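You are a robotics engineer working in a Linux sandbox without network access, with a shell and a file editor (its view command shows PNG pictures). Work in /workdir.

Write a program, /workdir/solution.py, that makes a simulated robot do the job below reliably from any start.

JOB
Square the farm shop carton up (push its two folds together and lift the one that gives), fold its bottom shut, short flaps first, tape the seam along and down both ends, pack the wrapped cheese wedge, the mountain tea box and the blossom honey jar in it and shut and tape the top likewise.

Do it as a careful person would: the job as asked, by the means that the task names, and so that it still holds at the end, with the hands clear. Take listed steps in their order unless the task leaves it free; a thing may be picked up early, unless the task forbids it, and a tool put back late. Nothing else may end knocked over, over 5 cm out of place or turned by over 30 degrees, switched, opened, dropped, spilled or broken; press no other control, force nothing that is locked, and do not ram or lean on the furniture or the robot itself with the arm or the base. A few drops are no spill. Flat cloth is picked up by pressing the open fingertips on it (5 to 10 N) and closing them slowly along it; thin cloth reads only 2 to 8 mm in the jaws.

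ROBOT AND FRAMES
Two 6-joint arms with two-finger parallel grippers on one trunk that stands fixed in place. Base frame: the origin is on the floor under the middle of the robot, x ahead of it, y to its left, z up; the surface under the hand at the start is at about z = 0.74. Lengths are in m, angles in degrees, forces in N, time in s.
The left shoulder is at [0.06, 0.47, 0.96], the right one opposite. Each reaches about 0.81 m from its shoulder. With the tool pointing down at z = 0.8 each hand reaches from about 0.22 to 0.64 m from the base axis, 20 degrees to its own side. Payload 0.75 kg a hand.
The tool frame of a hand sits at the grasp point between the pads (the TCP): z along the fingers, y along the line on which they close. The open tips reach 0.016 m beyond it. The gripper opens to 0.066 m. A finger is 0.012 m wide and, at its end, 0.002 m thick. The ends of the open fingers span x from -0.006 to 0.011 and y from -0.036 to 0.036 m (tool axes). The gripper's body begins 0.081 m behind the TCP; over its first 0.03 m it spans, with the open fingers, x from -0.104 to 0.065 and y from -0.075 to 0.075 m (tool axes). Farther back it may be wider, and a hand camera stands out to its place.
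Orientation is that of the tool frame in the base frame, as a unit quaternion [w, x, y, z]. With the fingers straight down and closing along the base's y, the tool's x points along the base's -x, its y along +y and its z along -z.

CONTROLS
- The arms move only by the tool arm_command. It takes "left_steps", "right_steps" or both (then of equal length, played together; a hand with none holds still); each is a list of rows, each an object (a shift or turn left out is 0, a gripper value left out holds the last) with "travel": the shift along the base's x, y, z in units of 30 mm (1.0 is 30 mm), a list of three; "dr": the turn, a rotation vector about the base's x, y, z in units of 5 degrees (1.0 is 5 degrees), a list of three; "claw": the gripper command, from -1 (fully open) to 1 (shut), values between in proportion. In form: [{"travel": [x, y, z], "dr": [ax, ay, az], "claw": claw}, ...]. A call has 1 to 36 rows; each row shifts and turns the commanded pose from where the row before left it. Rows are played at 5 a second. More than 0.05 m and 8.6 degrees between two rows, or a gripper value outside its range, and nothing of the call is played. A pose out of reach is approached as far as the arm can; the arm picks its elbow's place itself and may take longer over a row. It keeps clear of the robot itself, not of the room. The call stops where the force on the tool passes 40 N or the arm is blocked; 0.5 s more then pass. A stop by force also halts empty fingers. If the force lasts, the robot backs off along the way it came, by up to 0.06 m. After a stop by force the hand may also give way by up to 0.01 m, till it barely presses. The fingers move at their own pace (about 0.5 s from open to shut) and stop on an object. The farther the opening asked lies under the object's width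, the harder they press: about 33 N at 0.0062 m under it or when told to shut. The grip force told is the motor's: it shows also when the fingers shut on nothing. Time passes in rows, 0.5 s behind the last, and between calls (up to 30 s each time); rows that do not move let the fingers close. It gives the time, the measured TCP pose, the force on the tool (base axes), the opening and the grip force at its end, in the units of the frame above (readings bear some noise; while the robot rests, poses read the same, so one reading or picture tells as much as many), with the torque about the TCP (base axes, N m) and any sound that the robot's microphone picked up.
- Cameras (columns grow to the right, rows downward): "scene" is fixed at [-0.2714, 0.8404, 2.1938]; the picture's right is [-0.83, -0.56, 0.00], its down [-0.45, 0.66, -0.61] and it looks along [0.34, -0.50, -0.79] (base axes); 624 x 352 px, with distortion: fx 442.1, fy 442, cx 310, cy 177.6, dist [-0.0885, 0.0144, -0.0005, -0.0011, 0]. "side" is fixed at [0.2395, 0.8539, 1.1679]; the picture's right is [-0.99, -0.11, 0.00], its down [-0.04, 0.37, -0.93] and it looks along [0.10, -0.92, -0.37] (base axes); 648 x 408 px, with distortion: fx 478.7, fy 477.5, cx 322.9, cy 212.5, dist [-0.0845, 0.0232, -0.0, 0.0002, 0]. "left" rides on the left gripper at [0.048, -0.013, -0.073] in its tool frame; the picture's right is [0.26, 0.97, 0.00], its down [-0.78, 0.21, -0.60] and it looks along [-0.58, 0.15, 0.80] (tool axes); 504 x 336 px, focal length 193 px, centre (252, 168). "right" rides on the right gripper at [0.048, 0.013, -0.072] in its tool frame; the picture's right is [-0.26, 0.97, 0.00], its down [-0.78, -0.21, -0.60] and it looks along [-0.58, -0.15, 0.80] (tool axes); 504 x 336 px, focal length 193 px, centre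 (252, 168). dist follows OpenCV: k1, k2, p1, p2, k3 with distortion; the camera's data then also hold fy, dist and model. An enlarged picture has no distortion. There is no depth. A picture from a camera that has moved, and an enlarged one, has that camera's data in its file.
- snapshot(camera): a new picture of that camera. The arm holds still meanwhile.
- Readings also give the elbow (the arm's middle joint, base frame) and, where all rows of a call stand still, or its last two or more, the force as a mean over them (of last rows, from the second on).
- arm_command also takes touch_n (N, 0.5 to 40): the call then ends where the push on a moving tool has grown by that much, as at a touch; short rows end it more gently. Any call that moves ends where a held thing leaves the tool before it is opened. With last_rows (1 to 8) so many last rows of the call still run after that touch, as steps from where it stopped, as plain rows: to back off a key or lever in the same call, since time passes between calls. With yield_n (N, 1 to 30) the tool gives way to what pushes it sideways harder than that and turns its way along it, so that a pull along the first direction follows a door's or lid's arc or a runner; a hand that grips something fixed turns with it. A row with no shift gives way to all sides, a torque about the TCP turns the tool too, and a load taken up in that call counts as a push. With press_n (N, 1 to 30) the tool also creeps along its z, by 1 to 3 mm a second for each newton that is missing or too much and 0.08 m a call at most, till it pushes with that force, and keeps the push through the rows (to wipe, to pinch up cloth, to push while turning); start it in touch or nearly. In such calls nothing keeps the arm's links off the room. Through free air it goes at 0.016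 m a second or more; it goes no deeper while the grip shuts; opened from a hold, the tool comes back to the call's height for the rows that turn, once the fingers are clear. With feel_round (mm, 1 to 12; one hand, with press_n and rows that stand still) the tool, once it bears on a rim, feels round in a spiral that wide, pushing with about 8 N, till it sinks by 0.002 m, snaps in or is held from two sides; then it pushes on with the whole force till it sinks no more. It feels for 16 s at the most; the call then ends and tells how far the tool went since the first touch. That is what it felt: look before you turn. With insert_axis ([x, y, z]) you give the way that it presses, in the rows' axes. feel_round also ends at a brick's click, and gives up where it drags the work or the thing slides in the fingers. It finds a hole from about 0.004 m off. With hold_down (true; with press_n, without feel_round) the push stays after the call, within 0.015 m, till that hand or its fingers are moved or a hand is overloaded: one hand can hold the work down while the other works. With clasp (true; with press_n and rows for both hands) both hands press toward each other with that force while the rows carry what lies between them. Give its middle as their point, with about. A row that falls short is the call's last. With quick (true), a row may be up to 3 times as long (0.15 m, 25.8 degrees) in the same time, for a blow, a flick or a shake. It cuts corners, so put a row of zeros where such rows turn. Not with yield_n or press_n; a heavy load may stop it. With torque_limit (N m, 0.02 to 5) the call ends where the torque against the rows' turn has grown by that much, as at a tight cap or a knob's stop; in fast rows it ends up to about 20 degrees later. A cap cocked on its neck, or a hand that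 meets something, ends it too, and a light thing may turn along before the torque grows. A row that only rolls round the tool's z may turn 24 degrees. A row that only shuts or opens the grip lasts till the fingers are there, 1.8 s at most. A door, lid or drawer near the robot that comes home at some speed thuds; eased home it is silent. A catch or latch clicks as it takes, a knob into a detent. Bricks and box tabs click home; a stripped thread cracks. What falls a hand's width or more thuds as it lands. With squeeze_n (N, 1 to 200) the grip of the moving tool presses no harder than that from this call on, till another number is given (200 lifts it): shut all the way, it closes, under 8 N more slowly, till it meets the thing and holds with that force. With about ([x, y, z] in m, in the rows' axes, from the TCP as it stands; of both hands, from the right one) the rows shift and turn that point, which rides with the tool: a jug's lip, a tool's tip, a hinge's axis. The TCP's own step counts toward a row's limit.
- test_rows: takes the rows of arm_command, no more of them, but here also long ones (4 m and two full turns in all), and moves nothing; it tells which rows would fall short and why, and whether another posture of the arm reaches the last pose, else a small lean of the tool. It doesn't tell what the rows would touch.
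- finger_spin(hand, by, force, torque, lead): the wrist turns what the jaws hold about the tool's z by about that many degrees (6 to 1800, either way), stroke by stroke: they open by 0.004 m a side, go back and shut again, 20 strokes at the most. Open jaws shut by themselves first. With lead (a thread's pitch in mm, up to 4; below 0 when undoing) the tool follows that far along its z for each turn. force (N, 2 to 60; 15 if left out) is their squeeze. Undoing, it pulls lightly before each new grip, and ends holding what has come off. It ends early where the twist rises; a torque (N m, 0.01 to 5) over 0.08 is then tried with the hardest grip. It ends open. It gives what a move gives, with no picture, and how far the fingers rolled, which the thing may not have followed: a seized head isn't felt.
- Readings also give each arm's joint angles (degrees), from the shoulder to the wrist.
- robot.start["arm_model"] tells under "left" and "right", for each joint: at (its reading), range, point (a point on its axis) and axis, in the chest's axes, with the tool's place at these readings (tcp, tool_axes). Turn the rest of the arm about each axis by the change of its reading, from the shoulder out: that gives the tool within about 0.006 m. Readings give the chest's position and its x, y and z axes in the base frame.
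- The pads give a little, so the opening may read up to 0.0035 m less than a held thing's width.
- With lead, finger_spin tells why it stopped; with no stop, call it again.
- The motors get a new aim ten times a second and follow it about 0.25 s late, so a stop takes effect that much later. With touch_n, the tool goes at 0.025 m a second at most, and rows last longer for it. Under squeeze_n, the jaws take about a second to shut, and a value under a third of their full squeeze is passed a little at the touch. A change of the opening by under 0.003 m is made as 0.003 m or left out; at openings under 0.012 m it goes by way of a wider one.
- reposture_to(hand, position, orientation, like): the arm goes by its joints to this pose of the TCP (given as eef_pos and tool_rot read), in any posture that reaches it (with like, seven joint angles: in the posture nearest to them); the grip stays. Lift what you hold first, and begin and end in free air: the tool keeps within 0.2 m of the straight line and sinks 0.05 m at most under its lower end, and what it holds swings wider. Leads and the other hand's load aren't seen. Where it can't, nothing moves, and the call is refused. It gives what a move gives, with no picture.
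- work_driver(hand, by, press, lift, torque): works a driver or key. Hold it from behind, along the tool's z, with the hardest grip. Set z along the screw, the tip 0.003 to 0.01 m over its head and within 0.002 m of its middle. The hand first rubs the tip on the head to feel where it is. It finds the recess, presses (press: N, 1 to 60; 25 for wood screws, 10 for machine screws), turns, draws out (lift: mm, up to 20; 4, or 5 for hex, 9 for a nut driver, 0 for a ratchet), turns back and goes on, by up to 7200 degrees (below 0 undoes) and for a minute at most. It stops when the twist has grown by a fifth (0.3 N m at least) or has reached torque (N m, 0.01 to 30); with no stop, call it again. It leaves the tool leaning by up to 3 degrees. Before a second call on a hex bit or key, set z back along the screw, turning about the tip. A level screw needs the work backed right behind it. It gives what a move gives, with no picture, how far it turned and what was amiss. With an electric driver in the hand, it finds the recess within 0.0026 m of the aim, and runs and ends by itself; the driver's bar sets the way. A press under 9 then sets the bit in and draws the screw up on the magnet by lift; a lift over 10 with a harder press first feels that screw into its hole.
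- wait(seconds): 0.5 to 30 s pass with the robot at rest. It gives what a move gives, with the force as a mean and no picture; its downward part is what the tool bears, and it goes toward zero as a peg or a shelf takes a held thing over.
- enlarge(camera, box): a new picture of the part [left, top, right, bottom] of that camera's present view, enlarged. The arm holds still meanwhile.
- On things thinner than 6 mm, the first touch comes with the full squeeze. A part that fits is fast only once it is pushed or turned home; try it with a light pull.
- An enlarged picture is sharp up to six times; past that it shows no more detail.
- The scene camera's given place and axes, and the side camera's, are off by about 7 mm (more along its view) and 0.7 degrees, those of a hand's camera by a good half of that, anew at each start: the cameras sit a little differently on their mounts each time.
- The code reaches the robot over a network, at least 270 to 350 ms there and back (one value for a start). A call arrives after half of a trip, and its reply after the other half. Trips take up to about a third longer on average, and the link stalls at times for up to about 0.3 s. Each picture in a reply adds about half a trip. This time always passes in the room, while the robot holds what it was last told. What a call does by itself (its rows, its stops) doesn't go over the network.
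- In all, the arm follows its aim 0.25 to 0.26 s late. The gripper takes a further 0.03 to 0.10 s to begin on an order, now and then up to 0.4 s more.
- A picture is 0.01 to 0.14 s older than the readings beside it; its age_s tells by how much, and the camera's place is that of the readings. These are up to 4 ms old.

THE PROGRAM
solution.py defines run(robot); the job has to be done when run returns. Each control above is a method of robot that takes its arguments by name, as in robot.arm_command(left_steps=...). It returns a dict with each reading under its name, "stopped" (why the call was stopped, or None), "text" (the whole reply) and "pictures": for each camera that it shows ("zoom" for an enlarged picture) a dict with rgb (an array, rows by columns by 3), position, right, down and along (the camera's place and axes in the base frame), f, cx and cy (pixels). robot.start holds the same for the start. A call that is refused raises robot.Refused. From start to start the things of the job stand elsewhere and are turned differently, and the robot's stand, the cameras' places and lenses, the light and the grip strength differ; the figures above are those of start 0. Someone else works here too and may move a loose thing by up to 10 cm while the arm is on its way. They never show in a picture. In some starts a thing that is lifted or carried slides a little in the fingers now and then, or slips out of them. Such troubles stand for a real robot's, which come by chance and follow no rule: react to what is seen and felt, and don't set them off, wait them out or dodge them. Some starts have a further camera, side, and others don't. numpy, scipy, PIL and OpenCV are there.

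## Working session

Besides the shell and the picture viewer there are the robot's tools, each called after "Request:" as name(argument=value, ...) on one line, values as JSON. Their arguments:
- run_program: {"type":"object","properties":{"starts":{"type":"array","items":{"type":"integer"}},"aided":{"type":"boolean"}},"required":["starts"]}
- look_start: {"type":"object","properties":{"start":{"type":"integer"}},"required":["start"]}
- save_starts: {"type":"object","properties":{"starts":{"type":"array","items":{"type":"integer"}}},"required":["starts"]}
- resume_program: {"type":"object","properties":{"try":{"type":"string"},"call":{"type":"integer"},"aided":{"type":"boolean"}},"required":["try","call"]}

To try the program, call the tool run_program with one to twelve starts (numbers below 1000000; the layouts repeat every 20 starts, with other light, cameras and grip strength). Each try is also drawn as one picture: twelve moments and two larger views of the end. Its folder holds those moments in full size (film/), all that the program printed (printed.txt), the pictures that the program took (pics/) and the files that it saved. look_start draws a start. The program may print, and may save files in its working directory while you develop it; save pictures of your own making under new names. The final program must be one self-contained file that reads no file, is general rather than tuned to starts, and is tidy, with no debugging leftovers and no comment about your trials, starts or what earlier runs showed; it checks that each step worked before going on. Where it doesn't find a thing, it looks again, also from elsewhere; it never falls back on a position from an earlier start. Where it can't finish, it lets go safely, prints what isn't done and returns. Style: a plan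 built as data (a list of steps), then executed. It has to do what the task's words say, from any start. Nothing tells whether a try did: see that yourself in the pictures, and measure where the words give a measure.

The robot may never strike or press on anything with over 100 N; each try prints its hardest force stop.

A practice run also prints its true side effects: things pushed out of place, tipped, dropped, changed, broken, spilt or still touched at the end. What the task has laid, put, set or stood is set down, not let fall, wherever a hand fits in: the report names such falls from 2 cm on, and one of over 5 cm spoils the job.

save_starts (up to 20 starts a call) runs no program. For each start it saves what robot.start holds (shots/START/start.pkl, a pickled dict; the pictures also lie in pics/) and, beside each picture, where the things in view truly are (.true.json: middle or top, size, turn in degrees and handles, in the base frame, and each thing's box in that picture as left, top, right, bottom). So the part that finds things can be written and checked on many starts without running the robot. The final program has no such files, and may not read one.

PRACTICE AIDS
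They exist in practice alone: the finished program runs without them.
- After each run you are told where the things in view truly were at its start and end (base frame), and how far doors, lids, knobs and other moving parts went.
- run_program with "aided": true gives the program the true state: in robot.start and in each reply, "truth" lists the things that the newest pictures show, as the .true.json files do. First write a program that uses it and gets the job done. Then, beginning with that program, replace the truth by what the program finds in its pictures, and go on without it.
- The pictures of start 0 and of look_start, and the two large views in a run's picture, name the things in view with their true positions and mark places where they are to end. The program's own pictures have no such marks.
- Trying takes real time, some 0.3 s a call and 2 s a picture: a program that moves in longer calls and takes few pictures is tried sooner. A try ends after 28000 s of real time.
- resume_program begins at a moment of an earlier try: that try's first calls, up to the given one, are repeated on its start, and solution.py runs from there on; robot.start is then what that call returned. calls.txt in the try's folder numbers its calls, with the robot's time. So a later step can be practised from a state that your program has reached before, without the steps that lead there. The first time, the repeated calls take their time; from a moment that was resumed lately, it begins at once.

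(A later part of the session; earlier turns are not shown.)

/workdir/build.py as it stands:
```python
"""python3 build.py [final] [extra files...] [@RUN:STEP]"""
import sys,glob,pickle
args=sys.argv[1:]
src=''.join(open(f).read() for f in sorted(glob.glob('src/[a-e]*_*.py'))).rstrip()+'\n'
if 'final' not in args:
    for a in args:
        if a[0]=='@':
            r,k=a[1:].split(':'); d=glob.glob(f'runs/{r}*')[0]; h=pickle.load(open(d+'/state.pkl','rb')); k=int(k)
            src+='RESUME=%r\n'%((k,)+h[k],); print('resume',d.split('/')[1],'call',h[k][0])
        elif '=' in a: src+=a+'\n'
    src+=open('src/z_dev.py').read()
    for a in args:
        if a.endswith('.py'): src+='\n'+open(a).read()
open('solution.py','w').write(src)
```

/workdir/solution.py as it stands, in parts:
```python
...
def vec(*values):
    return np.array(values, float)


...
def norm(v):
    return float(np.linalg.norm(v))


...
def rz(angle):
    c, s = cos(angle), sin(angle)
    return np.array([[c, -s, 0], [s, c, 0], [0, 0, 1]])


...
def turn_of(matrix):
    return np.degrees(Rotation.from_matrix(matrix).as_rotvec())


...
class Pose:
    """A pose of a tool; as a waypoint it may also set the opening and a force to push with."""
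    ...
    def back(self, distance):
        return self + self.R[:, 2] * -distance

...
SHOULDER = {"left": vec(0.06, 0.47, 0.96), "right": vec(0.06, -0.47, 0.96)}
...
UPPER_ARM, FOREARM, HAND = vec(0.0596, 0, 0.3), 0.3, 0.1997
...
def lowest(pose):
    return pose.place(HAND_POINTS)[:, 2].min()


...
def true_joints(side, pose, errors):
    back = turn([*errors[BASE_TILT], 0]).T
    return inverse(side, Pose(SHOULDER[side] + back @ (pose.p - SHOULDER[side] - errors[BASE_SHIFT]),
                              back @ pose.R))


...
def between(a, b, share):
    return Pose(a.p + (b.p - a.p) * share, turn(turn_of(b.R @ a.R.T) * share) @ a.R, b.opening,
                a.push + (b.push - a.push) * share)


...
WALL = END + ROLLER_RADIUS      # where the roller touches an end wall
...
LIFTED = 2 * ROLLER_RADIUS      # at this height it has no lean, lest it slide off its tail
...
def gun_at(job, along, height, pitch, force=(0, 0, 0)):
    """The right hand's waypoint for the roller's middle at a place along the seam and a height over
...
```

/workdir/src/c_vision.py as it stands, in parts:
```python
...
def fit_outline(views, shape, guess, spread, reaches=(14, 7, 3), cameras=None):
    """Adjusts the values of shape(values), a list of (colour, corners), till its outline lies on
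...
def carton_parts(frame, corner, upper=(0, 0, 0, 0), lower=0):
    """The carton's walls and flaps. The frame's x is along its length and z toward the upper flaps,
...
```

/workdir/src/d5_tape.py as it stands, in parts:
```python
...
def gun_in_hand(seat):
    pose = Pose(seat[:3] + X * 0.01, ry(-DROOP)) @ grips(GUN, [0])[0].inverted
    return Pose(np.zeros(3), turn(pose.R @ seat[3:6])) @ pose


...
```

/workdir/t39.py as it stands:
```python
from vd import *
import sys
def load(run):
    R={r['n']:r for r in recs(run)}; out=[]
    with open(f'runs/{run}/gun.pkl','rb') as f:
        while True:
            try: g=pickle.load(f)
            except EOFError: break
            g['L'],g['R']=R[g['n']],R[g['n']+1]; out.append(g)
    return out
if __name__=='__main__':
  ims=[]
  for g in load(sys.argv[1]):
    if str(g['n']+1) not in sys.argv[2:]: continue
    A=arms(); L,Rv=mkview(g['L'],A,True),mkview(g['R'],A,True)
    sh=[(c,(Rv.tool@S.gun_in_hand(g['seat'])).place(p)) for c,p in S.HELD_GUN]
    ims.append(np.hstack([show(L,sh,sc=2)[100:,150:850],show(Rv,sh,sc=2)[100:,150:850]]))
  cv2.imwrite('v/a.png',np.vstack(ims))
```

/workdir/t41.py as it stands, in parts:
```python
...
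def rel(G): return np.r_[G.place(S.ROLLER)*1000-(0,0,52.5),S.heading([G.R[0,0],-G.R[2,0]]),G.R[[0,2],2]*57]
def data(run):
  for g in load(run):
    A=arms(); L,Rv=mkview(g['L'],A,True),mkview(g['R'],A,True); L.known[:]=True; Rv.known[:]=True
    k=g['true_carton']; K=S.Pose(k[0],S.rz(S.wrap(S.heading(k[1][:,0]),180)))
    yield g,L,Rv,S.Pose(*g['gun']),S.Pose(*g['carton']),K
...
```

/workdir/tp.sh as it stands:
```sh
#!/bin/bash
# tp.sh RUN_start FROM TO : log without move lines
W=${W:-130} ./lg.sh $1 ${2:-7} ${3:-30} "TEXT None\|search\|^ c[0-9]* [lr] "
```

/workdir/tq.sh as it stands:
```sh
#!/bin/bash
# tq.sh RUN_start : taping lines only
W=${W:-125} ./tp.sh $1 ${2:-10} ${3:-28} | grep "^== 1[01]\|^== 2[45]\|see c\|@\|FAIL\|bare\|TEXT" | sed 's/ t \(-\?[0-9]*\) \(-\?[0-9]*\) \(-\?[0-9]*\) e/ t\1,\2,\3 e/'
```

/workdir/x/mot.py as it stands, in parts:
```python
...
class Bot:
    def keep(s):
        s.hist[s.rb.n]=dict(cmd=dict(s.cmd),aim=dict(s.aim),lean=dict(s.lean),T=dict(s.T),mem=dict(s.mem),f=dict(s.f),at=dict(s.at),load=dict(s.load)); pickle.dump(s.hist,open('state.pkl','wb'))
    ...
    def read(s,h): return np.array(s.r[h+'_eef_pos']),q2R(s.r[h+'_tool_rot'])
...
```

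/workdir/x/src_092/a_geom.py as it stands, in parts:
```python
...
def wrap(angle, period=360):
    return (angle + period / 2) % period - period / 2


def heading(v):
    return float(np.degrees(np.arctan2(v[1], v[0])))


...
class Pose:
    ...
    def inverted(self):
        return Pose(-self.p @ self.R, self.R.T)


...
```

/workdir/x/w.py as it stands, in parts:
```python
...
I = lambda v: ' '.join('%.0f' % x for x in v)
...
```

```bash
cd /workdir; python3 build.py >/dev/null; cat > t53.py <<'E'
exec(open('solution.py').read().split('# ======== development hook')[0])
np.set_printoptions(precision=3,suppress=True,linewidth=200)
class A: errors=np.r_[-1,-.2,.1,4,-2.1,1.4,np.zeros(11)]
class J: pass
job=J(); job.rig={'right':A}; job.gun_seat=vec(.009,0,.002,-7,-1,2); job.nudge=np.zeros(3); job.trim=np.zeros(3)
for yaw in (-27,-19):
  job.carton=Pose(vec(.361,-.008,.7925),rz(yaw))
  a=gun_at(job,-WALL-.02,LIFTED,35)['right']; b=gun_at(job,-WALL-.012,-.014,24)['right']
  n=int(np.ceil(max(norm(a.p-b.p)/.008,norm(turn_of(a.R@b.R.T))/4))); print('rows',n)
  for k in range(0,n+1,2):
    p=between(a,b,k/n); q=true_joints('right',p,A.errors); print(k,p.p,'wrist',p.back(HAND).p,'low %.3f'%lowest(p),q.round(), 'reach %.3f'%norm(p.back(HAND).p-SHOULDER['right']))
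E
python3 t53.py; grep -n "^== 3" -B6 -A48 runs/092_start3/log.txt | cut -d- -f2- | cut -c1-135 | head -90
```

```text
rows 12
0 [0.125 0.168 1.014] wrist [-0.049  0.098  1.081] low 0.963 [101.  54.  37. -70.  79.  23.] reach 0.591
2 [0.117 0.16  1.003] wrist [-0.053  0.079  1.07 ] low 0.952 [102.  48.  50. -72.  74.  27.] reach 0.572
4 [0.109 0.152 0.992] wrist [-0.055  0.061  1.06 ] low 0.942 [102.  44.  60. -74.  70.  29.] reach 0.553
6 [0.101 0.145 0.982] wrist [-0.057  0.043  1.05 ] low 0.932 [103.  41.  67. -76.  66.  31.] reach 0.534
8 [0.092 0.137 0.971] wrist [-0.059  0.026  1.041] low 0.922 [103.  39.  74. -78.  62.  33.] reach 0.517
10 [0.084 0.129 0.96 ] wrist [-0.059  0.01   1.032] low 0.912 [104.  36.  80. -81.  58.  34.] reach 0.500
12 [0.076 0.122 0.95 ] wrist [-0.059 -0.006  1.023] low 0.903 [104.  35.  85. -84.  55.  35.] reach 0.483
rows 12
0 [0.103 0.133 1.014] wrist [-0.06   0.04   1.081] low 0.963 [103.  39.  66. -74.  70.  35.] reach 0.538
2 [0.096 0.125 1.003] wrist [-0.061  0.021  1.07 ] low 0.952 [104.  35.  74. -76.  66.  36.] reach 0.517
4 [0.089 0.116 0.992] wrist [-0.061  0.003  1.06 ] low 0.942 [104.  33.  81. -79.  62.  38.] reach 0.498
6 [0.082 0.107 0.982] wrist [-0.06  -0.015  1.05 ] low 0.932 [105.  31.  87. -82.  59.  40.] reach 0.479
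8 [0.075 0.098 0.971] wrist [-0.059 -0.032  1.041] low 0.922 [105.  29.  92. -85.  55.  41.] reach 0.461
10 [0.068 0.089 0.96 ] wrist [-0.058 -0.049  1.032] low 0.912 [106.  27.  97. -89.  52.  42.] reach 0.443
12 [0.06  0.081 0.95 ] wrist [-0.056 -0.065  1.023] low 0.903 [106.  26. 102. -93.  49.  44.] reach 0.426
 c128 r [ 0.399 -0.183  0.812] e [ 1.9  0.1 -2.5] [ 0.   0.  -0.1] F [-1 -1 -6] w 0.0 q [ 38  22 112  10  29  12]
 c128 l [0.397 0.044 0.808] e [-0.3  1.1 -6.9] [0.3 0.3 0.3] F [ 0  0 -7] w 0.0 q [-51  37  86  -2  38 -29]
 c129 r [ 0.333 -0.186  1.157] e [3.  2.5 1.2] [ 0.4 -0.1 -0. ] F [-1 -1 -5] w 0.0661 q [ 40  -1  74  10  93 -16]
 c129 l [0.332 0.128 1.153] e [ 2.5 -1.7 -3.6] [-0.2  0.4  0.2] F [ 8 -9  6] w 0.0659 q [-47   8  64 -10  92  13]
   TRUE c131 [ 0.382 -0.078  0.746] hd 88.1 Zz 0.00 th 2 
   carton [ 0.381 -0.075 -1.665  2.505] support [0.89]
118:== 3 square the carton up (call 131)
 c132 r [ 0.378 -0.248  0.821] e [-1.  -1.4 -1.1] [ 0.1  0.1 -0.3] F [0 1 4] w 0.0661 q [ 29  18 116  15  40  23]
 c132 l [0.385 0.131 0.812] e [-1.7  1.6  0.2] [-0.   0.2 -0.2] F [ 2 -2  5] w 0.0659 q [ -38   28  104  -33   36 -101]
 c133 r [ 0.378 -0.242  0.782] e [-1.1 -1.  -0.3] [-0.4 -0.1 -0.1] F [2 1 4] w 0.0661 q [ 30  24 117  16  34  21]
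 c133 l [0.386 0.132 0.772] e [-1.   2.6  0.8] [0.2 0.1 0.3] F [ 2 -1  4] w 0.0659 q [-38  33 105 -37  31 -96]
 c134 r [ 0.376 -0.241  0.77 ] e [-2.5  0.4 -0.2] [-0.   0.3  0.6] F [-1  1  4] w 0.0661 q [ 30  25 117  18  33  19]
 c134 l [0.385 0.132 0.761] e [-2.2  3.2 -0.5] [0.5 0.6 0.2] F [-5  5  5] w 0.0659 q [-38  35 104 -38  31 -95]
 c135 l [0.387 0.13  0.754] e [-0.4  1.2  2.6] [0.  0.5 0.2] F [-11  10  12] w 0.0646 q [-38  36 104 -39  30 -94]
 c136 r [ 0.383 -0.191  0.772] e [3.1 0.2 1.5] [ 0.2 -0.2 -0.2] F [-6 -4  2] w 0.0661 q [ 36  29 109  15  35  28]
 c137 r [ 0.383 -0.191  0.793] e [2.9 0.7 0.7] [ 0.  -0.4 -0.3] F [ 2  2 -6] w 0.0661 q [ 36  26 109  14  38  30]
 c138 r [ 0.388 -0.052  0.905] e [ 3.4 -0.7  0. ] [-0.  -0.5 -0. ] F [-7 -8 -2] w 0.0661 q [49 32 74  7 65 51]
 c138 l [0.388 0.128 0.757] e [ 1.3 -3.3  2.2] [-0.3 -0.2 -0.1] F [ 1 -2  3] w 0.0659 q [-33  37 109 -73  32 -58]
 c139 r [ 0.388 -0.023  0.901] e [ 3.2 -1.4 -4.4] [-0.8  0.  -0.1] F [-10 -16  -3] w 0.0299 q [55 52 37 -5 96 59]
 c140 r [ 0.388 -0.018  0.899] e [ 3.2 -1.1 -4.3] [-0.7 -0.  -0.1] F [-10 -14  -2] w 0.0299 q [55 54 33 -5 98 59]
 c140 l [0.392 0.261 0.832] e [ 1.6 -2.1  0.8] [-0.4  0.4 -0.1] F [ 8 -4 -5] w 0.0659 q [-21  17 118 -36  41 -82]
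 c141 r [0.39  0.046 0.856] e [ 3.2 -1.4 -6.2] [-0.7 -0.3 -0.2] F [ -7 -11   2] w 0.0299 q [56 57 36  4 79 60]
 c142 r [ 0.388 -0.057  0.958] e [ 4.1  0.6 -5.6] [-0.4  0.  -0.3] F [ 2  3 -5] w 0.0299 q [53 42 45 -5 98 57]
 c143 r [ 0.335 -0.189  1.156] e [5.7 0.3 0. ] [ 0.4  0.1 -0.2] F [6 4 4] w 0.0659 q [ 40   0  74  10  93 -16]
 c143 l [0.334 0.125 1.158] e [ 3.7 -5.   1.7] [-0.5 -0.7  0. ] F [-3  5 -4] w 0.0659 q [-48   8  62  -9  92  12]
   TRUE c145 [ 0.383 -0.074  0.746] hd 88.0 Zz 0.00 th 2 
   carton [ 0.381 -0.072 -1.624  2.524] support [0.89]
 c146 r [ 0.377 -0.245  0.824] e [-2.1 -2.1  1.1] [-0.1 -0.  -0.3] F [0 1 4] w 0.0659 q [ 30  17 116  14  41  24]
 c146 l [0.388 0.133 0.814] e [0.6 0.1 2.3] [-0.2  0.3 -0.1] F [ 2 -1  3] w 0.0659 q [ -38   28  104  -33   37 -101]
 c147 r [ 0.378 -0.238  0.782] e [-1.5 -0.7 -0.4] [-0.2  0.  -0.1] F [2 1 4] w 0.0659 q [ 31  24 116  16  34  21]
 c147 l [0.387 0.135 0.771] e [ 0.3  2.1 -0.3] [0.2 0.2 0.2] F [-4  3  2] w 0.0659 q [-38  33 105 -37  32 -96]
 c148 r [ 0.378 -0.238  0.77 ] e [-1.4  0.1 -0.8] [ 0.1 -0.1  0.2] F [1 0 4] w 0.0659 q [ 31  26 116  18  32  20]
 c148 l [0.387 0.135 0.761] e [-0.4  1.6 -0.7] [0.1 0.5 0.1] F [-3  2  4] w 0.0659 q [-38  35 105 -39  31 -94]
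 c149 l [0.387 0.135 0.754] e [-0.5  1.6  2.1] [0.3 0.3 0.1] F [-9 10 12] w 0.0648 q [-38  36 105 -39  30 -93]
 c150 r [ 0.384 -0.183  0.772] e [2.9 0.1 1.9] [ 0.2 -0.4 -0.2] F [-6 -4  2] w 0.0659 q [ 37  30 108  15  35  29]
 c151 r [ 0.383 -0.183  0.791] e [ 2.3 -0.  -1.2] [-0.1 -0.2 -0.1] F [ 0  0 -6] w 0.0659 q [ 37  27 108  14  38  31]
 c152 r [ 0.387 -0.047  0.907] e [2.6 0.8 1.5] [-0.  -0.4  0.1] F [-7 -9  0] w 0.0659 q [49 32 73  7 65 51]
 c152 l [0.386 0.134 0.755] e [-1.3 -1.1  0.5] [-0.2 -0.3 -0.3] F [ 1 -1  4] w 0.0659 q [-33  36 110 -73  32 -56]
 c153 r [ 0.389 -0.018  0.901] e [ 3.3 -0.1 -4.1] [-0.8 -0.1  0.2] F [-10 -16  -1] w 0.0304 q [55 54 33 -5 98 59]
 c154 r [ 0.389 -0.014  0.9  ] e [ 3.7 -0.8 -4.2] [-0.8 -0.1  0.1] F [-6 -9  0] w 0.0304 q [ 55  57  29  -5 100  59]
 c154 l [0.39  0.264 0.83 ] e [-0.5 -2.7 -0.9] [-0.2 -0.  -0.4] F [ 7 -4 -5] w 0.0659 q [-20  17 119 -36  40 -81]
 c155 r [0.391 0.051 0.857] e [ 3.9  0.3 -5.6] [-0.6 -0.3 -0.2] F [-10 -15   0] w 0.0304 q [56 60 31  4 81 60]
 c156 r [ 0.389 -0.054  0.959] e [ 4.8  0.3 -4. ] [-0.5 -0.1  0.3] F [ 1  2 -5] w 0.0304 q [ 53  43  42  -5 100  56]
 c157 r [ 0.335 -0.187  1.154] e [ 5.4  1.9 -1.3] [-0.1 -0.  -0.2] F [8 7 6] w 0.0661 q [ 40   0  73  10  93 -16]
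 c157 l [0.332 0.126 1.155] e [ 2.  -3.4 -1.3] [-0.1 -0.7 -0.3] F [-3  3 -2] w 0.0659 q [-48   8  63  -9  92  13]
   TRUE c159 [ 0.383 -0.07   0.746] hd 88.0 Zz 0.00 th 2 
   carton [ 0.382 -0.067 -1.724  2.484] support [0.9]
 c160 r [ 0.377 -0.242  0.822] e [-1.5 -3.3 -0.9] [-0.  -0.2  0. ] F [1 1 4] w 0.0661 q [ 30  18 116  14  40  24]
 c160 l [0.387 0.136 0.812] e [-0.6 -1.4  0.9] [0.1 0.1 0.1] F [2 0 3] w 0.0659 q [ -38   28  105  -33   36 -101]
 c161 r [ 0.378 -0.235  0.783] e [-1.5 -1.4  0.4] [-0.1 -0.   0. ] F [ 0 -1  4] w 0.0661 q [ 31  24 116  16  35  22]
 c161 l [0.386 0.138 0.772] e [-1.6  0.8  0.7] [-0.1  0.2 -0.1] F [ 1 -1  4] w 0.0659 q [-37  33 106 -38  32 -94]
 c162 r [ 0.377 -0.234  0.771] e [-2.1 -1.  -0. ] [-0.2  0.2  0. ] F [-2 -2  4] w 0.0661 q [ 31  26 116  17  33  21]
 c162 l [0.387 0.14  0.761] e [-0.7  2.5 -0.6] [0.2 0.1 0.2] F [-4  2  4] w 0.0659 q [-37  34 106 -39  30 -93]
 c163 l [0.387 0.14  0.755] e [-0.9  2.8  2.8] [0.1 0.4 0.4] F [-10  10  14] w 0.0644 q [-37  35 106 -40  30 -92]
 c164 r [ 0.384 -0.173  0.772] e [3.1 0.4 1.6] [ 0.2 -0.2 -0.1] F [-6 -5  2] w 0.0661 q [ 38  30 106  14  36  31]
-
 c198 r [ 0.398 -0.184  0.814] e [ 0.9 -0.3 -0.6] [ 0.1  0.1 -0.2] F [ 0  1 -7] w 0.0 q [ 38  22 112  10  29  12]
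 c198 l [0.397 0.044 0.809] e [-0.1  0.9 -6.1] [ 0.4  0.2 -0.1] F [ 1  0 -6] w 0.0 q [-51  37  85  -2  38 -29]
 c199 r [ 0.331 -0.185  1.156] e [1.6 3.6 0.4] [ 0.2 -0.1  0. ] F [ 1  0 -5] w 0.0661 q [ 41  -1  74  10  93 -15]
 c199 l [0.333 0.128 1.153] e [ 3.  -1.7 -2.9] [ 0.   0.4 -0. ] F [ 5 -6  3] w 0.0659 q [-47   8  63 -10  93  13]
   TRUE c201 [ 0.383 -0.077  0.746] hd 87.5 Zz 0.00 th 2 
   carton [ 0.381 -0.074 -2.171  2.408] support [0.89]
221:== 3 square the carton up (call 201)
 c202 r [ 0.375 -0.247  0.823] e [-2.7 -2.1  0. ] [-0.1 -0.   0.2] F [2 1 3] w 0.0661 q [ 30  17 117  14  40  23]
 c202 l [0.389 0.134 0.811] e [-0.1  2.8 -0.1] [-0.3  0.2  0.1] F [ 1 -2  4] w 0.0659 q [ -38   28  104  -33   37 -100]
 c203 r [ 0.375 -0.242  0.783] e [-2.4 -2.4  0.4] [-0.3  0.4  0.1] F [-2 -2  3] w 0.0661 q [ 30  23 117  16  35  22]
 c203 l [0.39  0.135 0.772] e [1.2 4.1 0.3] [0.3 0.1 0.5] F [0 0 4] w 0.0659 q [-38  33 104 -37  32 -96]
 c204 r [ 0.375 -0.241  0.77 ] e [-2.8 -0.7 -1. ] [-0.2  0.5 -0.1] F [-3 -3  3] w 0.0661 q [ 31  25 117  18  33  21]
 c204 l [0.388 0.132 0.762] e [-1.3  1.5  0.5] [-0.   0.2  0. ] F [-2  2  4] w 0.0659 q [-38  35 104 -38  31 -94]
 c205 l [0.387 0.133 0.754] e [-1.6  2.3  2.2] [0.  0.5 0.2] F [-10   9  11] w 0.065 q [-38  36 104 -39  30 -93]
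 c206 r [ 0.383 -0.189  0.772] e [3.7 0.7 1.5] [ 0.2 -0.6  0. ] F [-6 -4  1] w 0.0661 q [ 36  29 109  15  34  29]
 c207 r [ 0.382 -0.189  0.793] e [2.6 0.7 0.1] [ 0.3 -0.4 -0.1] F [ 1  0 -6] w 0.0661 q [ 36  26 109  14  38  30]
 c208 r [ 0.388 -0.048  0.908] e [3.3 1.8 2.7] [ 0.5 -0.6  0.2] F [-8 -8 -1] w 0.0661 q [49 32 73  7 65 51]
 c208 l [0.388 0.131 0.756] e [-0.7 -2.1  1. ] [-0.4  0.  -0.1] F [ 0 -1  3] w 0.0659 q [-33  37 109 -72  32 -58]
 c209 r [ 0.39  -0.019  0.902] e [ 4.4  0.8 -3.3] [-0.1 -0.3 -0.2] F [-10 -15  -2] w 0.0304 q [55 53 35 -5 97 60]
 c210 r [ 0.39  -0.014  0.9  ] e [ 4.2  0.9 -3.8] [-0.1 -0.3 -0.1] F [-10 -14  -2] w 0.0304 q [55 55 31 -5 98 60]
 c210 l [0.394 0.262 0.832] e [ 0.4 -2.8  0.3] [-0.4  0.1  0.1] F [ 8 -4 -5] w 0.0659 q [-20  18 118 -36  41 -81]
 c211 r [0.392 0.05  0.858] e [ 3.4  1.2 -5.1] [-0.2 -0.5 -0. ] F [-10 -14  -1] w 0.0304 q [56 58 33  4 80 60]
 c212 r [ 0.39  -0.055  0.959] e [ 6.   1.5 -4.6] [-0.2 -0.3  0.1] F [ 3  4 -5] w 0.0304 q [53 43 43 -5 99 57]
 c213 r [ 0.335 -0.186  1.155] e [ 5.8  3.1 -0.4] [0.4 0.1 0.1] F [8 6 7] w 0.0661 q [ 40   0  73  10  93 -16]
 c213 l [0.331 0.125 1.157] e [ 1.4 -4.3  0.9] [-0.  -0.4 -0.1] F [-7  8 -8] w 0.0659 q [-48   8  62  -9  93  12]
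   TRUE c215 [ 0.383 -0.073  0.746] hd 87.7 Zz 0.00 th 2 
   carton [ 0.382 -0.07  -2.067  2.521] support [0.89]
 c216 r [ 0.377 -0.243  0.824] e [-1.1 -1.7  1.6] [ 0.2 -0.3 -0.1] F [0 1 4] w 0.0661 q [ 30  17 116  14  40  24]
 c216 l [0.389 0.135 0.813] e [0.4 1.  2.1] [-0.3  0.  -0.1] F [ 1 -1  4] w 0.0659 q [ -37   28  104  -33   37 -100]
 c217 r [ 0.377 -0.238  0.784] e [-1.1 -1.3  1.8] [ 0.2 -0.3  0.1] F [2 0 3] w 0.0661 q [ 31  23 117  17  34  21]
 c217 l [0.39  0.136 0.771] e [ 1.3  1.9 -0.2] [-0.1  0.1  0.1] F [1 0 4] w 0.0659 q [-37  33 104 -38  32 -94]
 c218 r [ 0.376 -0.237  0.769] e [-1.9 -0.3 -1.7] [ 0.1 -0.1  0.1] F [-1 -2  4] w 0.0661 q [ 31  26 117  18  32  20]
 c218 l [0.389 0.136 0.761] e [-0.5  2.1 -0.2] [0.  0.3 0.1] F [0 2 4] w 0.0659 q [-37  35 104 -39  31 -93]
 c219 l [0.389 0.136 0.754] e [-0.4  1.3  1.9] [ 0.1 -0.1  0. ] F [-4  6 10] w 0.0661 q [-38  36 104 -40  30 -92]
```

```bash
cd /workdir; sed -n '/^def square_carton/,/^def stand_bottom_up/p' src/d3_carton.py;  sed -n '1,/^def centre_carton/p' src/d3_carton.py | tail -75; grep -n "TRUE\|^==\|FAIL" runs/092_start3/log.txt | sed -n '8,32p' | cut -c1-90
```

```text
def square_carton(job):
    """Pushes the folds together and lifts the right one, which gives. The walls are bent well past
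    square, since they spring back."""
    rig = job.rig

    def stop(out, height, lean=24):
        return frame @ tips_at((0, LENGTH + out, height), leaning(-90, lean, 90), vec(0.008, 0, 0.016), opening=WIDE)

    def lifter(y, height):
        return frame @ tips_at((0, y, height), leaning(90, 12, 0), vec(0.0025, -WIDE / 2, 0.016), opening=WIDE)

    def arc(angle, out=0.0):
        lead = np.interp(angle, (10, 30, 60, 90, 104), (0.028, 0.008, 0.004, -0.003, -0.006))
        drop = np.interp(angle, (10, 45, 104), (0, 0.012, 0.006))
        return lifter(lead - (WIDTH + out) * cos(angle), 0.003 - drop + (WIDTH + out) * sin(angle))

    def presser(angle, lift, press=4, opening=0.03):
        """The fingertips on the upper wall, since the rear one would wedge in the closing fold."""
        lean = np.interp(angle, (106, 130), (-6, 10))
        point = (0, WIDE - opening / 2 - WIDTH * cos(angle),
                 2 * BOARD + WIDTH * sin(angle) + abs(sin(lean)) * opening / 2 + lift)
        return {"right": frame @ tips_at(point, leaning(90, lean, 0), opening=opening, push=Z * -press)}

    def both(angle):
        return {"left": stop(0.006, np.interp(angle, (20, 60), (0.0005, 0.007)), np.interp(angle, (20, 80), (24, 38))),
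                "right": arc(angle)}

    for attempt in range(4):
        corner = job.lying[3]
        frame = table_frame(job.lying) @ Pose(Y * (WIDTH * cos(corner) - LENGTH) / 2, np.eye(3))
        if corner < 15:
            rig.travel({"left": stop(0.006, 0.06), "right": lifter(-WIDTH - 0.015, 0.06)}, above=CARRYING)
            rig.move({"left": stop(0.006, 0.02), "right": lifter(-WIDTH - 0.01, 0.02)}, rest=2)
            rig.move({"left": stop(0.006, 0.01), "right": lifter(-WIDTH - 0.01, 0.008)}, step=0.005, rest=2)
            rig.move({"left": stop(0.006, 0.0005)}, step=0.005, free=0)
            push = 0.04 + 0.005 * attempt
            rig.move({"right": lifter(push - WIDTH, 0.008)}, step=0.006, rest=1, free=0)
            rig.move({"right": lifter(push - WIDTH, 0.03)}, step=0.005, rest=1, free=0)
            corner = 10
        else:
            rig.travel({"left": stop(0.05, 0.1), "right": arc(corner, 0.04) + frame.R @ Y * -0.02}, above=0.95)
            rig.move({"left": stop(0.015, 0.008), "right": arc(corner) + frame.R @ Y * -0.02}, step=0.015, rest=2)
            frame = table_frame(SQUARING_PLACE + Y * (WIDTH - LENGTH) / 2)
            rig.move({"left": stop(0.006, 0.008), "right": arc(corner) + Y * -0.01}, step=0.008, free=0)
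        rig.move(*(both(angle) for angle in np.r_[corner + 10:100:10, 104]), step=0.01, free=0)
        rig.move(*(presser(104, -0.004, opening=opening) for opening in np.linspace(WIDE, 0.03, 7)), swing=3, free=0)
        rig.move({"left": stop(0.02, 0.015, 38), **presser(106, -0.004)}, {"left": stop(0.14, 0.08)}, free=0)
        rig.move(*(presser(angle, -0.004) for angle in (115, 125, 137)), step=0.008, rest=8, free=0)
        rig.move(*(presser(angle, lift, 0) for angle, lift in ((125, 0.002), (110, 0.006), (95, 0.015), (90, 0.05))),
                 step=0.008, free=0)
        measure_lying(job)
        if job.lying[3] > 80:
            return
    raise Failed("the carton would not open out")


def clasp(middle, yaw, half, roll, offset, tilt=0, twists=(0, 0), force=0):
    """Both hands' poses with their open fingertips on two opposite walls, half apart from the
    middle and rolled about the line between them. Twisted against each other about that line,
    the hands do not let the carton swivel on one fingertip of each."""
    frame = Pose(middle, rz(yaw) @ ry(-roll))
    spot = TIP - X * 0.0055 * np.clip(tilt / 6, -1, 1)
    return {side: frame @ tips_at(offset + s * half * Y, ry(twist) @ np.array([Z, -s * X, -s * Y]).T @ ry(tilt), spot,
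                                  opening=WIDE, push=rz(yaw) @ Y * -s * force)
            for (side, s), twist in zip(SIDES.items(), twists)}


def stand_bottom_up(job):


# ---------------------------------------------------------------------------------------------
# Steps: squaring the carton and turning it
# ---------------------------------------------------------------------------------------------

END, FLANK = 0.113, 0.078               # from the squared carton's middle to its walls' outer faces


def centre_carton(job):
157:   TRUE c159 [ 0.383 -0.07   0.746] hd 88.0 Zz 0.00 th 2 
177:   TRUE c173 [ 0.383 -0.069  0.746] hd 88.0 Zz 0.00 th 2 
197:   TRUE c187 [ 0.384 -0.065  0.746] hd 88.0 Zz 0.00 th 2 
199:   FAILED c187 the carton would not open out ['square_carton:1300']
206:   TRUE c194 [ 0.384 -0.065  0.746] hd 88.0 Zz 0.00 th 2 
208:== 2 slide the flat carton between the arms (call 194)
219:   TRUE c201 [ 0.383 -0.077  0.746] hd 87.5 Zz 0.00 th 2 
221:== 3 square the carton up (call 201)
240:   TRUE c215 [ 0.383 -0.073  0.746] hd 87.7 Zz 0.00 th 2 
260:   TRUE c229 [ 0.384 -0.07   0.746] hd 87.6 Zz 0.00 th 2 
280:   TRUE c243 [ 0.383 -0.064  0.746] hd 87.6 Zz 0.00 th 2 
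298:   FAILED c253 a move leads out of the arms' reach ['square_carton:1295', '_logged_mov
305:   TRUE c260 [ 0.384 -0.06   0.746] hd 87.7 Zz 0.00 th 2 
307:== 2 slide the flat carton between the arms (call 260)
318:   TRUE c267 [ 0.382 -0.079  0.746] hd 88.4 Zz 0.00 th 2 
320:== 3 square the carton up (call 267)
339:   TRUE c281 [ 0.381 -0.02   0.819] hd -89.5 Zz 0.00 th 85 
341:== 4 stand it bottom up (call 281)
358:   TRUE c292 [ 0.393 -0.052  0.866] hd -89.5 Zz -1.00 th 89 
360:== 5 fold the bottom's short flaps (call 292)
371:   TRUE c300 [ 0.391 -0.053  0.866] hd -88.6 Zz -1.00 th 88 lbf=96 rbf=92
373:== 6 turn the seam toward the robot (call 300)
380:   TRUE c310 [ 0.361 -0.021  0.866] hd -18.1 Zz -1.00 th 87 lbf=96 rbf=92
382:== 7 have the carton at the work place (call 310)
383:== 8 fold the bottom's long flaps (call 310)
```

```bash
cd /workdir; sed -n '318,329p' runs/092_start3/log.txt | cut -c1-125; for s in 1 2 5 8 10; do echo "-- $s"; awk '/^== 3 /{f=1;n=0} f&&n++<13' runs/092_start$s/log.txt | sed -n '6,11p' | cut -c1-100; grep -B2 "^== 3 " runs/092_start$s/log.txt | head -2 | cut -c1-70 | tr '\n' ' '; echo; done
```

```text
   TRUE c267 [ 0.382 -0.079  0.746] hd 88.4 Zz 0.00 th 2 
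   carton [ 0.381 -0.076 -1.288  2.492] support [0.85]
== 3 square the carton up (call 267)
 c268 r [ 0.378 -0.249  0.822] e [-2.1 -1.5 -0.4] [-0.1 -0.1 -0.1] F [ 0 -1  3] w 0.0661 q [ 29  17 117  14  40  22]
 c268 l [0.384 0.129 0.813] e [-1.5  0.2  1.5] [-0.2  0.4 -0.2] F [ 1 -1  5] w 0.0659 q [ -38   28  104  -33   36 -102]
 c269 r [ 0.378 -0.244  0.782] e [-2.1 -1.2 -0.9] [-0.3  0.2  0.1] F [-1 -1  4] w 0.0661 q [ 30  24 117  16  35  20]
 c269 l [0.385 0.129 0.772] e [-0.6  0.5  0.9] [-0.1  0.1 -0.1] F [ 2 -1  5] w 0.0659 q [-38  33 104 -37  31 -96]
 c270 r [ 0.379 -0.242  0.771] e [-1.  -0.1  0.4] [-0.1  0.1 -0.2] F [1 0 3] w 0.0661 q [ 30  25 117  18  33  19]
 c270 l [0.384 0.13  0.762] e [-1.5  1.8  0.9] [ 0.   0.4 -0. ] F [-2  1  4] w 0.0659 q [-38  34 105 -38  30 -95]
 c271 l [0.386 0.131 0.754] e [0.3 2.5 2.4] [-0.   0.   0.4] F [-7  8 12] w 0.0652 q [-38  36 105 -40  29 -94]
 c272 r [ 0.394 -0.214  0.769] e [ 13.  -21.3  -1.4] [-0.9  0.  -1.4] F [ -7 -16   3] w 0.0661 q [ 33  29 110  14  36  26]
 c273 r [ 0.392 -0.213  0.787] e [ 10.8 -20.6  -5.1] [-1.   0.3 -1.3] F [ 1 -9 -6] w 0.0661 q [ 33  26 110  14  38  28]
-- 1
 c133 r [ 0.396 -0.249  0.77 ] e [-3.4 -0.3 -0.9] [-0.2  0.3  0.2] F [-2 -1  3] w 0.0657 q [ 28  28 
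 c133 l [0.373 0.123 0.761] e [-1.2  2.5 -0.5] [-0.  -0.   0.3] F [-1  2  4] w 0.066 q [ -40   34  1
 c134 l [0.374 0.123 0.755] e [0.1 1.9 2.8] [-0.   0.3  0.6] F [-10  10  15] w 0.0653 q [ -40   35  
 c135 r [ 0.41  -0.23   0.769] e [ 13.5 -30.4  -1.9] [-1.6  0.2 -3. ] F [-10 -21   8] w 0.066 q [ 30
 c136 r [ 0.41  -0.228  0.785] e [ 13.6 -29.   -7.6] [-1.6  0.4 -2.2] F [  1 -12  -6] w 0.066 q [ 31
 c137 r [ 0.394 -0.061  0.913] e [ 6.5 -2.3  8. ] [ 0.5 -1.3 -0.4] F [ -6 -10   8] w 0.066 q [48 30 
   TRUE c130 [ 0.387 -0.078  0.746] hd -85.5 Zz 0.00 th 2     carton [ 0.387 -0.083  3.588  3.194] support [0.89] 
-- 2
 c113 l [0.381 0.124 0.761] e [-0.3  1.1 -0.1] [-0.  -0.1  0.3] F [ 0 -1  4] w 0.0655 q [ -38   34  
 c113 r [ 0.388 -0.248  0.77 ] e [-1.9 -0.2 -0.3] [-0.1  0.  -0.2] F [1 0 4] w 0.0661 q [ 31  27 115
 c114 l [0.38  0.126 0.755] e [-1.3  2.3  3.4] [0.1 0.3 0.5] F [-11  11  15] w 0.0644 q [ -38   35  
 c115 r [ 0.4   -0.224  0.768] e [ 11.  -26.3  -2.1] [-1.3  0.9 -2. ] F [-10 -20   7] w 0.0661 q [ 3
 c116 r [ 0.4   -0.223  0.784] e [ 10.5 -25.5  -8.5] [-1.6  1.1 -1.4] F [ -1 -14  -8] w 0.0661 q [ 3
 c117 l [0.391 0.138 0.754] e [ 9.6 12.8 -0.3] [ 0.1 -0.   1.7] F [2 5 4] w 0.0655 q [-32  36 112 -8
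   TRUE c110 [ 0.381 -0.084  0.746] hd -88.6 Zz 0.00 th 2     carton [ 0.385 -0.081  1.018  2.792] support [0.88] 
-- 5
 c111 l [0.386 0.13  0.762] e [-0.9  3.4  0.8] [0.1 0.  0.5] F [-3  3  3] w 0.0658 q [-38  34 104 -3
 c111 r [ 0.377 -0.244  0.77 ] e [-3.6 -0.6 -0.8] [-0.2  0.2  0.3] F [-2  0  5] w 0.0658 q [ 30  26 
 c112 l [0.386 0.128 0.753] e [-0.5  1.4  1.2] [0.2 0.1 0.3] F [-7  6  6] w 0.066 q [-38  36 104 -40
 c113 r [ 0.394 -0.218  0.769] e [ 12.1 -24.   -1.5] [-1.2  0.5 -2. ] F [-12 -20   8] w 0.066 q [ 33
 c114 r [ 0.393 -0.216  0.786] e [ 11.1 -22.6  -6.3] [-1.4  0.3 -1.3] F [  0 -12  -8] w 0.066 q [ 33
 c115 l [0.39  0.134 0.753] e [ 3.6  5.2 -1.3] [0.2 0.7 1.2] F [2 4 2] w 0.0658 q [-32  37 109 -73  
   TRUE c108 [ 0.379 -0.08   0.747] hd 88.4 Zz 0.00 th 2     carton [ 0.382 -0.078 -1.383  2.522] support [0.89] 
-- 8
 c111 r [ 0.367 -0.237  0.769] e [-2.5 -1.4 -1.5] [-0.3  0.2 -0.1] F [-3 -2  4] w 0.0661 q [ 30  25 
 c111 l [0.39  0.137 0.761] e [-1.3  2.2  0. ] [ 0.4 -0.   0.1] F [-3  1  5] w 0.0661 q [-37  35 104
 c112 l [0.389 0.137 0.754] e [-1.5  1.7  2.1] [ 0.1  0.4 -0. ] F [-10   9  13] w 0.0651 q [-37  36 
 c113 r [ 0.385 -0.21   0.768] e [ 12.7 -24.9  -2.3] [-1.1  0.6 -1.9] F [-10 -21   9] w 0.0661 q [ 3
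 c114 r [ 0.384 -0.208  0.787] e [ 12.2 -22.8  -5.8] [-1.5  0.4 -1.7] F [ -1 -12  -6] w 0.0661 q [ 3
 c115 r [ 0.388 -0.044  0.913] e [6.6 1.4 7.9] [ 0.7 -0.8 -0.6] F [ -8 -10   6] w 0.0661 q [48 31 73
   TRUE c108 [ 0.372 -0.069  0.747] hd 86.2 Zz 0.00 th 2     carton [ 0.377 -0.069 -3.762  2.988] support [0.95] 
-- 10
 c106 l [0.376 0.121 0.764] e [0.5 0.7 2.3] [ 0.2 -0.3  0.3] F [2 0 4] w 0.066 q [ -41   34  105  -4
 c106 r [ 0.39 -0.25  0.77] e [ 0.6  0.4 -0.4] [ 0.1 -0.4 -0.3] F [2 0 3] w 0.066 q [ 29  27 115  15
 c107 l [0.375 0.121 0.754] e [-1.   0.8  2.5] [ 0.1 -0.3 -0.4] F [-6  8 13] w 0.066 q [-41  35 105 
 c108 r [ 0.402 -0.228  0.768] e [ 13.6 -27.1  -2. ] [-1.   0.3 -2.4] F [-10 -21  10] w 0.0661 q [ 3
 c109 r [ 0.4   -0.226  0.784] e [ 12.1 -25.4  -8.5] [-1.3  0.7 -1.8] F [  0 -14  -7] w 0.066 q [ 32
 c110 l [0.381 0.13  0.753] e [ 5.1  7.7 -1.6] [0.1 0.5 1.5] F [0 5 4] w 0.0658 q [-34  36 112 -80  
   TRUE c103 [ 0.378 -0.091  0.746] hd -88.8 Zz 0.00 th 2     carton [ 0.382 -0.085  1.724  2.949] support [0.89] 
```

```bash
cd /workdir; cat > t54.py <<'E'
from t41 import *
D=[list(data(run)) for run in sys.argv[1:]]
def ev(name,sp,thr):
    E=[]
    for d in D:
        last=-99
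        for g,L,Rv,T,C0,K in d:
            if g['n']-last>60: C=C0
            last=g['n']; C=S.Pose(C.p+C.R[:,0]*((C0.p-C.p)@C.R[:,0]),C.R)
            cs=lambda v:C@S.Pose(S.vec(0,*v[:2]),S.rz(v[2]))
            fc=S.fit_outline([L],lambda v:S.carton_parts(cs(v),90,[90]*4,90),np.zeros(3),sp)
            if fc.support>thr: C=cs(fc.values*(1,0,1))
            G=Rv.tool@S.gun_in_hand(g['seat']); E.append([(rel(C.inverted@G)-rel(K.inverted@T))[1],S.wrap(S.heading(K.R[:,0])-S.heading(C.R[:,0])),((K.p-C.p)@K.R)[1]*1000])
    E=np.array(E); print('%-14s'%name,'lat,yaw,y mean',I(E.mean(0)),'sd',' '.join('%.1f'%x for x in E.std(0)),'max',I(np.abs(E).max(0)),flush=True)
for sp,thr in (((.008,.002,2),.4),((.008,.002,2),.55),((.006,.002,.5),.4),((.006,.002,.5),.55),((.004,.002,.2),.5),((.002,.002,.2),.5),((.008,.002,2),2)): ev(str((sp[0],sp[2],thr)),sp,thr)
E
time python3 t54.py 091_start4 092_start{2,3,5,8,10}
```

```text
(0.008, 2, 0.4) lat,yaw,y mean   1   0  -1 sd 6.2 1.6 3.2 max  17   6  12
(0.008, 2, 0.55) lat,yaw,y mean   0   0  -2 sd 5.5 1.1 3.4 max  16   3  12
(0.006, 0.5, 0.4) lat,yaw,y mean   1   0  -1 sd 6.4 1.3 4.1 max  14   3  11
(0.006, 0.5, 0.55) lat,yaw,y mean  -0  -0  -2 sd 6.7 1.4 4.2 max  17   3  12
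(0.004, 0.2, 0.5) lat,yaw,y mean  -1  -0  -2 sd 9.2 1.7 6.0 max  18   3  15
(0.002, 0.2, 0.5) lat,yaw,y mean  -1  -0  -3 sd 8.9 1.7 5.7 max  18   3  15
(0.008, 2, 2)  lat,yaw,y mean  -3  -0  -4 sd 9.3 1.7 5.8 max  18   3  15
real	0m39.454s
user	0m38.515s
sys	0m0.892s
```

```bash
cd /workdir; for s in 2 3 5 8 10; do ./tq.sh 092_start$s | grep "see c" | sed 's/.*see //' | awk -v s=$s '{for(i=1;i<=NF;i++) if($i=="|"){a=i;break}; t=$(a+8); sub("@","",t); printf "%s%s[%d,%d,%d] ", (NR==1?"\n" s ": ":""), $(a-1), $(a+1)-t, $(a+2)-$(a+9), $(a+3)-$(a+10)}'; done; echo; ./tq.sh 092_start2 10 10 | sed 's/^\.* *//' | cut -c1-110 | head -16
```

```text
2: c0.7[141,-1,16] c0.3[119,-13,-50] c0.7[118,13,-61] c0.6[116,3,-20] c0.7[140,6,-34] c0.7[104,21,-12] c0.8[92,14,-5] c0.5[132,20,-7] c0.7[124,-8,-36] c0.7[122,-3,-9] c0.7[143,12,-32] c0.6[106,17,-1] c0.6[95,6,9] 
3: c0.6[140,27,-9] c0.4[117,-5,-54] c0.7[112,7,-30] c0.8[146,8,-35] c0.8[84,2,6] c0.8[99,13,-4] c0.5[137,38,-6] c0.5[122,-5,-33] c0.6[120,-7,-29] c0.6[122,6,-47] c0.6[119,5,-19] c0.3[142,15,-37] c0.3[92,30,-17] c0.3[101,20,-8] 
5: c0.8[144,21,-5] c0.6[117,6,-55] c0.7[120,1,-23] c0.6[141,9,-35] c0.6[102,20,-7] c0.6[97,9,2] c0.4[145,18,1] c0.4[125,6,-42] c0.4[125,-3,-10] c0.5[137,5,-19] c0.5[106,20,-2] c0.5[97,10,5] 
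8: c0.8[151,24,-1] c0.6[118,5,-50] c0.6[118,2,-26] c0.6[139,1,-34] c0.6[102,19,-10] c0.5[96,5,-4] c0.4[140,36,0] c0.5[123,-5,-30] c0.5[124,-6,-39] c0.6[121,-4,-9] c0.4[145,6,-25] c0.4[97,21,-7] c0.4[96,7,9] 
10: c0.6[153,13,8] c0.4[122,1,-53] c0.3[121,-2,-17] c0.5[138,6,-36] c0.8[109,17,-5] c0.7[93,7,4] c0.5[134,13,14] c0.6[125,-6,-35] c0.7[123,-4,-9] c0.4[136,11,-29] c0.4[99,21,3] c0.5[101,11,14] 
== 10 tape the bottom's far end (call 188)
see c193 7 0 3 -8 -1 1 50/51 50 c0.7 | 141 -1 23 p72 ax -1 6 | @139 7 26 p72 ax -1 5 C -4 -7 -1
c198 125 0 -46 f9 t0,0,0 e 7 -6 -4 M-1.6 @124 3 -48 p78 ax 3 9 C -8 -12 -2 R
see c201 8 0 3 -8 -2 6 37/81 44 c0.3 | 119 -13 -47 p79 ax -1 10 | @127 3 -48 p78 ax 3 9 C -8 -12 -2
c205 125 0 -34 f9 t0,5,2 e 6 -5 -7 M-1.3 @124 15 -38 p79 ax 3 7 C -9 -12 -2 R
c213 137 0 -46 f0 t0,5,2 e -0 3 -13 M0.2 @149 24 -56 p73 ax 1 6 C -7 -10 -2 S
c216 125 0 -46 f11 t0,5,2 e 3 -4 -3 M-1.7 @126 14 -47 p78 ax 4 8 C -11 -14 -2 R
see c219 9 0 2 -10 -2 8 45/81 54 c0.7 | 118 13 -47 p78 ax 4 8 | @126 14 -47 p78 ax 4 8 C -11 -4 0
c224 125 0 -28 f11 t0,7,1 e 2 -2 -8 M-1.3 @125 3 -32 p79 ax 3 9 C -13 -5 -0 R
c227 125 0 -16 f11 t0,7,1 e 2 -3 -4 M-1.3 @124 3 -17 p79 ax 3 9 C -13 -5 -0 R
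see c230 10 0 3 -11 -2 8 49/76 55 c0.6 | 116 3 -17 p79 ax 4 9 | @124 3 -17 p79 ax 3 9 C -13 -3 1
c232 128 0 -12 f0 t0,7,0 e 0 4 -13 M0.3 @139 11 -23 p73 ax -0 7 C -3 -3 1 R
see c235 10 1 4 -11 -2 4 43/75 49 c0.7 | 140 6 -23 p73 ax 0 8 | @137 11 -23 p73 ax -1 7 C -3 -5 -1
see c241 11 0 3 -8 -2 3 44/55 40 c0.7 | 104 21 14 p68 ax 1 -13 | @99 26 14 p69 ax 1 -14 C -3 -6 -0
c244 102 0 12 f10 t-14,7,0 e 1 1 -4 M-.3 @91 18 14 p70 ax 1 -14 C -3 -5 -1 
see c247 12 0 3 -9 -2 2 41/57 46 c0.8 | 92 14 13 p70 ax 3 -12 | @91 18 14 p70 ax 1 -14 C -3 -5 -0
```

```bash
cd /workdir; cat > t55.py <<'E'
from t41 import *
D=[list(data(run)) for run in sys.argv[1:]]
def ev(name,sp,thr,keep,reach=(14,7,3)):
    E=[]
    for d in D:
        last=-99
        for g,L,Rv,T,C0,K in d:
            if g['n']-last>60: C=C0
            last=g['n']
            if not keep[0]: C=S.Pose(C.p+C.R[:,0]*((C0.p-C.p)@C.R[:,0]),C.R)
            cs=lambda v:C@S.Pose(S.vec(*v[:3]),S.rz(v[3]))
            fc=S.fit_outline([L],lambda v:S.carton_parts(cs(v),90,[90]*4,90),np.zeros(4),sp,reach)
            if fc.support>thr: C=cs(fc.values*keep)
            G=Rv.tool@S.gun_in_hand(g['seat']); e=rel(C.inverted@G)-rel(K.inverted@T); E.append([e[0],e[1],S.wrap(S.heading(K.R[:,0])-S.heading(C.R[:,0])),((K.p-C.p)@K.R)[1]*1000,fc.support*100])
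    E=np.array(E); print('%-44s'%name,'x,lat,yaw,y,sup',I(E.mean(0)),'sd',' '.join('%.1f'%x for x in E.std(0)),'max',I(np.abs(E).max(0)),flush=True)
for a in (((.005,.008,.002,2),.5,(0,1,0,1)),((.005,.008,.002,2),.5,(1,1,0,1)),((.005,.008,.002,2),.5,(0,1,0,1),(22,12,6,3)),((1e-5,.008,.002,2),.5,(0,1,0,1),(22,12,6,3)),((1e-5,.008,.004,1.5),.5,(0,1,0,1),(22,12,6,3)),((.005,.008,.004,1),.5,(0,1,0,1),(22,12,6,3))): ev(str(a).replace(' ',''),*a)
E
time python3 t55.py 091_start4 092_start{2,3,5,8,10}
```

```text
((0.005,0.008,0.002,2),0.5,(0,1,0,1))        x,lat,yaw,y,sup   0   1   0  -1  68 sd 3.8 4.7 1.0 2.7 11.3 max  11  15   2  11  88
((0.005,0.008,0.002,2),0.5,(1,1,0,1))        x,lat,yaw,y,sup  -1   1   0  -1  68 sd 5.3 4.8 1.0 2.8 10.9 max  18  15   2  11  87
((0.005,0.008,0.002,2),0.5,(0,1,0,1),(22,12,6,3)) x,lat,yaw,y,sup   0   1   0  -1  69 sd 3.8 4.8 1.0 2.8 11.3 max  11  15   2  11  86
((1e-05,0.008,0.002,2),0.5,(0,1,0,1),(22,12,6,3)) x,lat,yaw,y,sup   0   1   0  -2  59 sd 3.8 5.7 1.2 3.4 14.1 max  11  16   3  12  84
((1e-05,0.008,0.004,1.5),0.5,(0,1,0,1),(22,12,6,3)) x,lat,yaw,y,sup   0   0   0  -2  59 sd 3.8 5.6 1.2 3.4 14.2 max  11  16   3  12  84
((0.005,0.008,0.004,1),0.5,(0,1,0,1),(22,12,6,3)) x,lat,yaw,y,sup   0   1   0  -1  69 sd 3.8 4.9 1.1 2.8 11.2 max  11  15   2  11  86
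real	0m43.451s
user	0m42.819s
sys	0m0.559s
```

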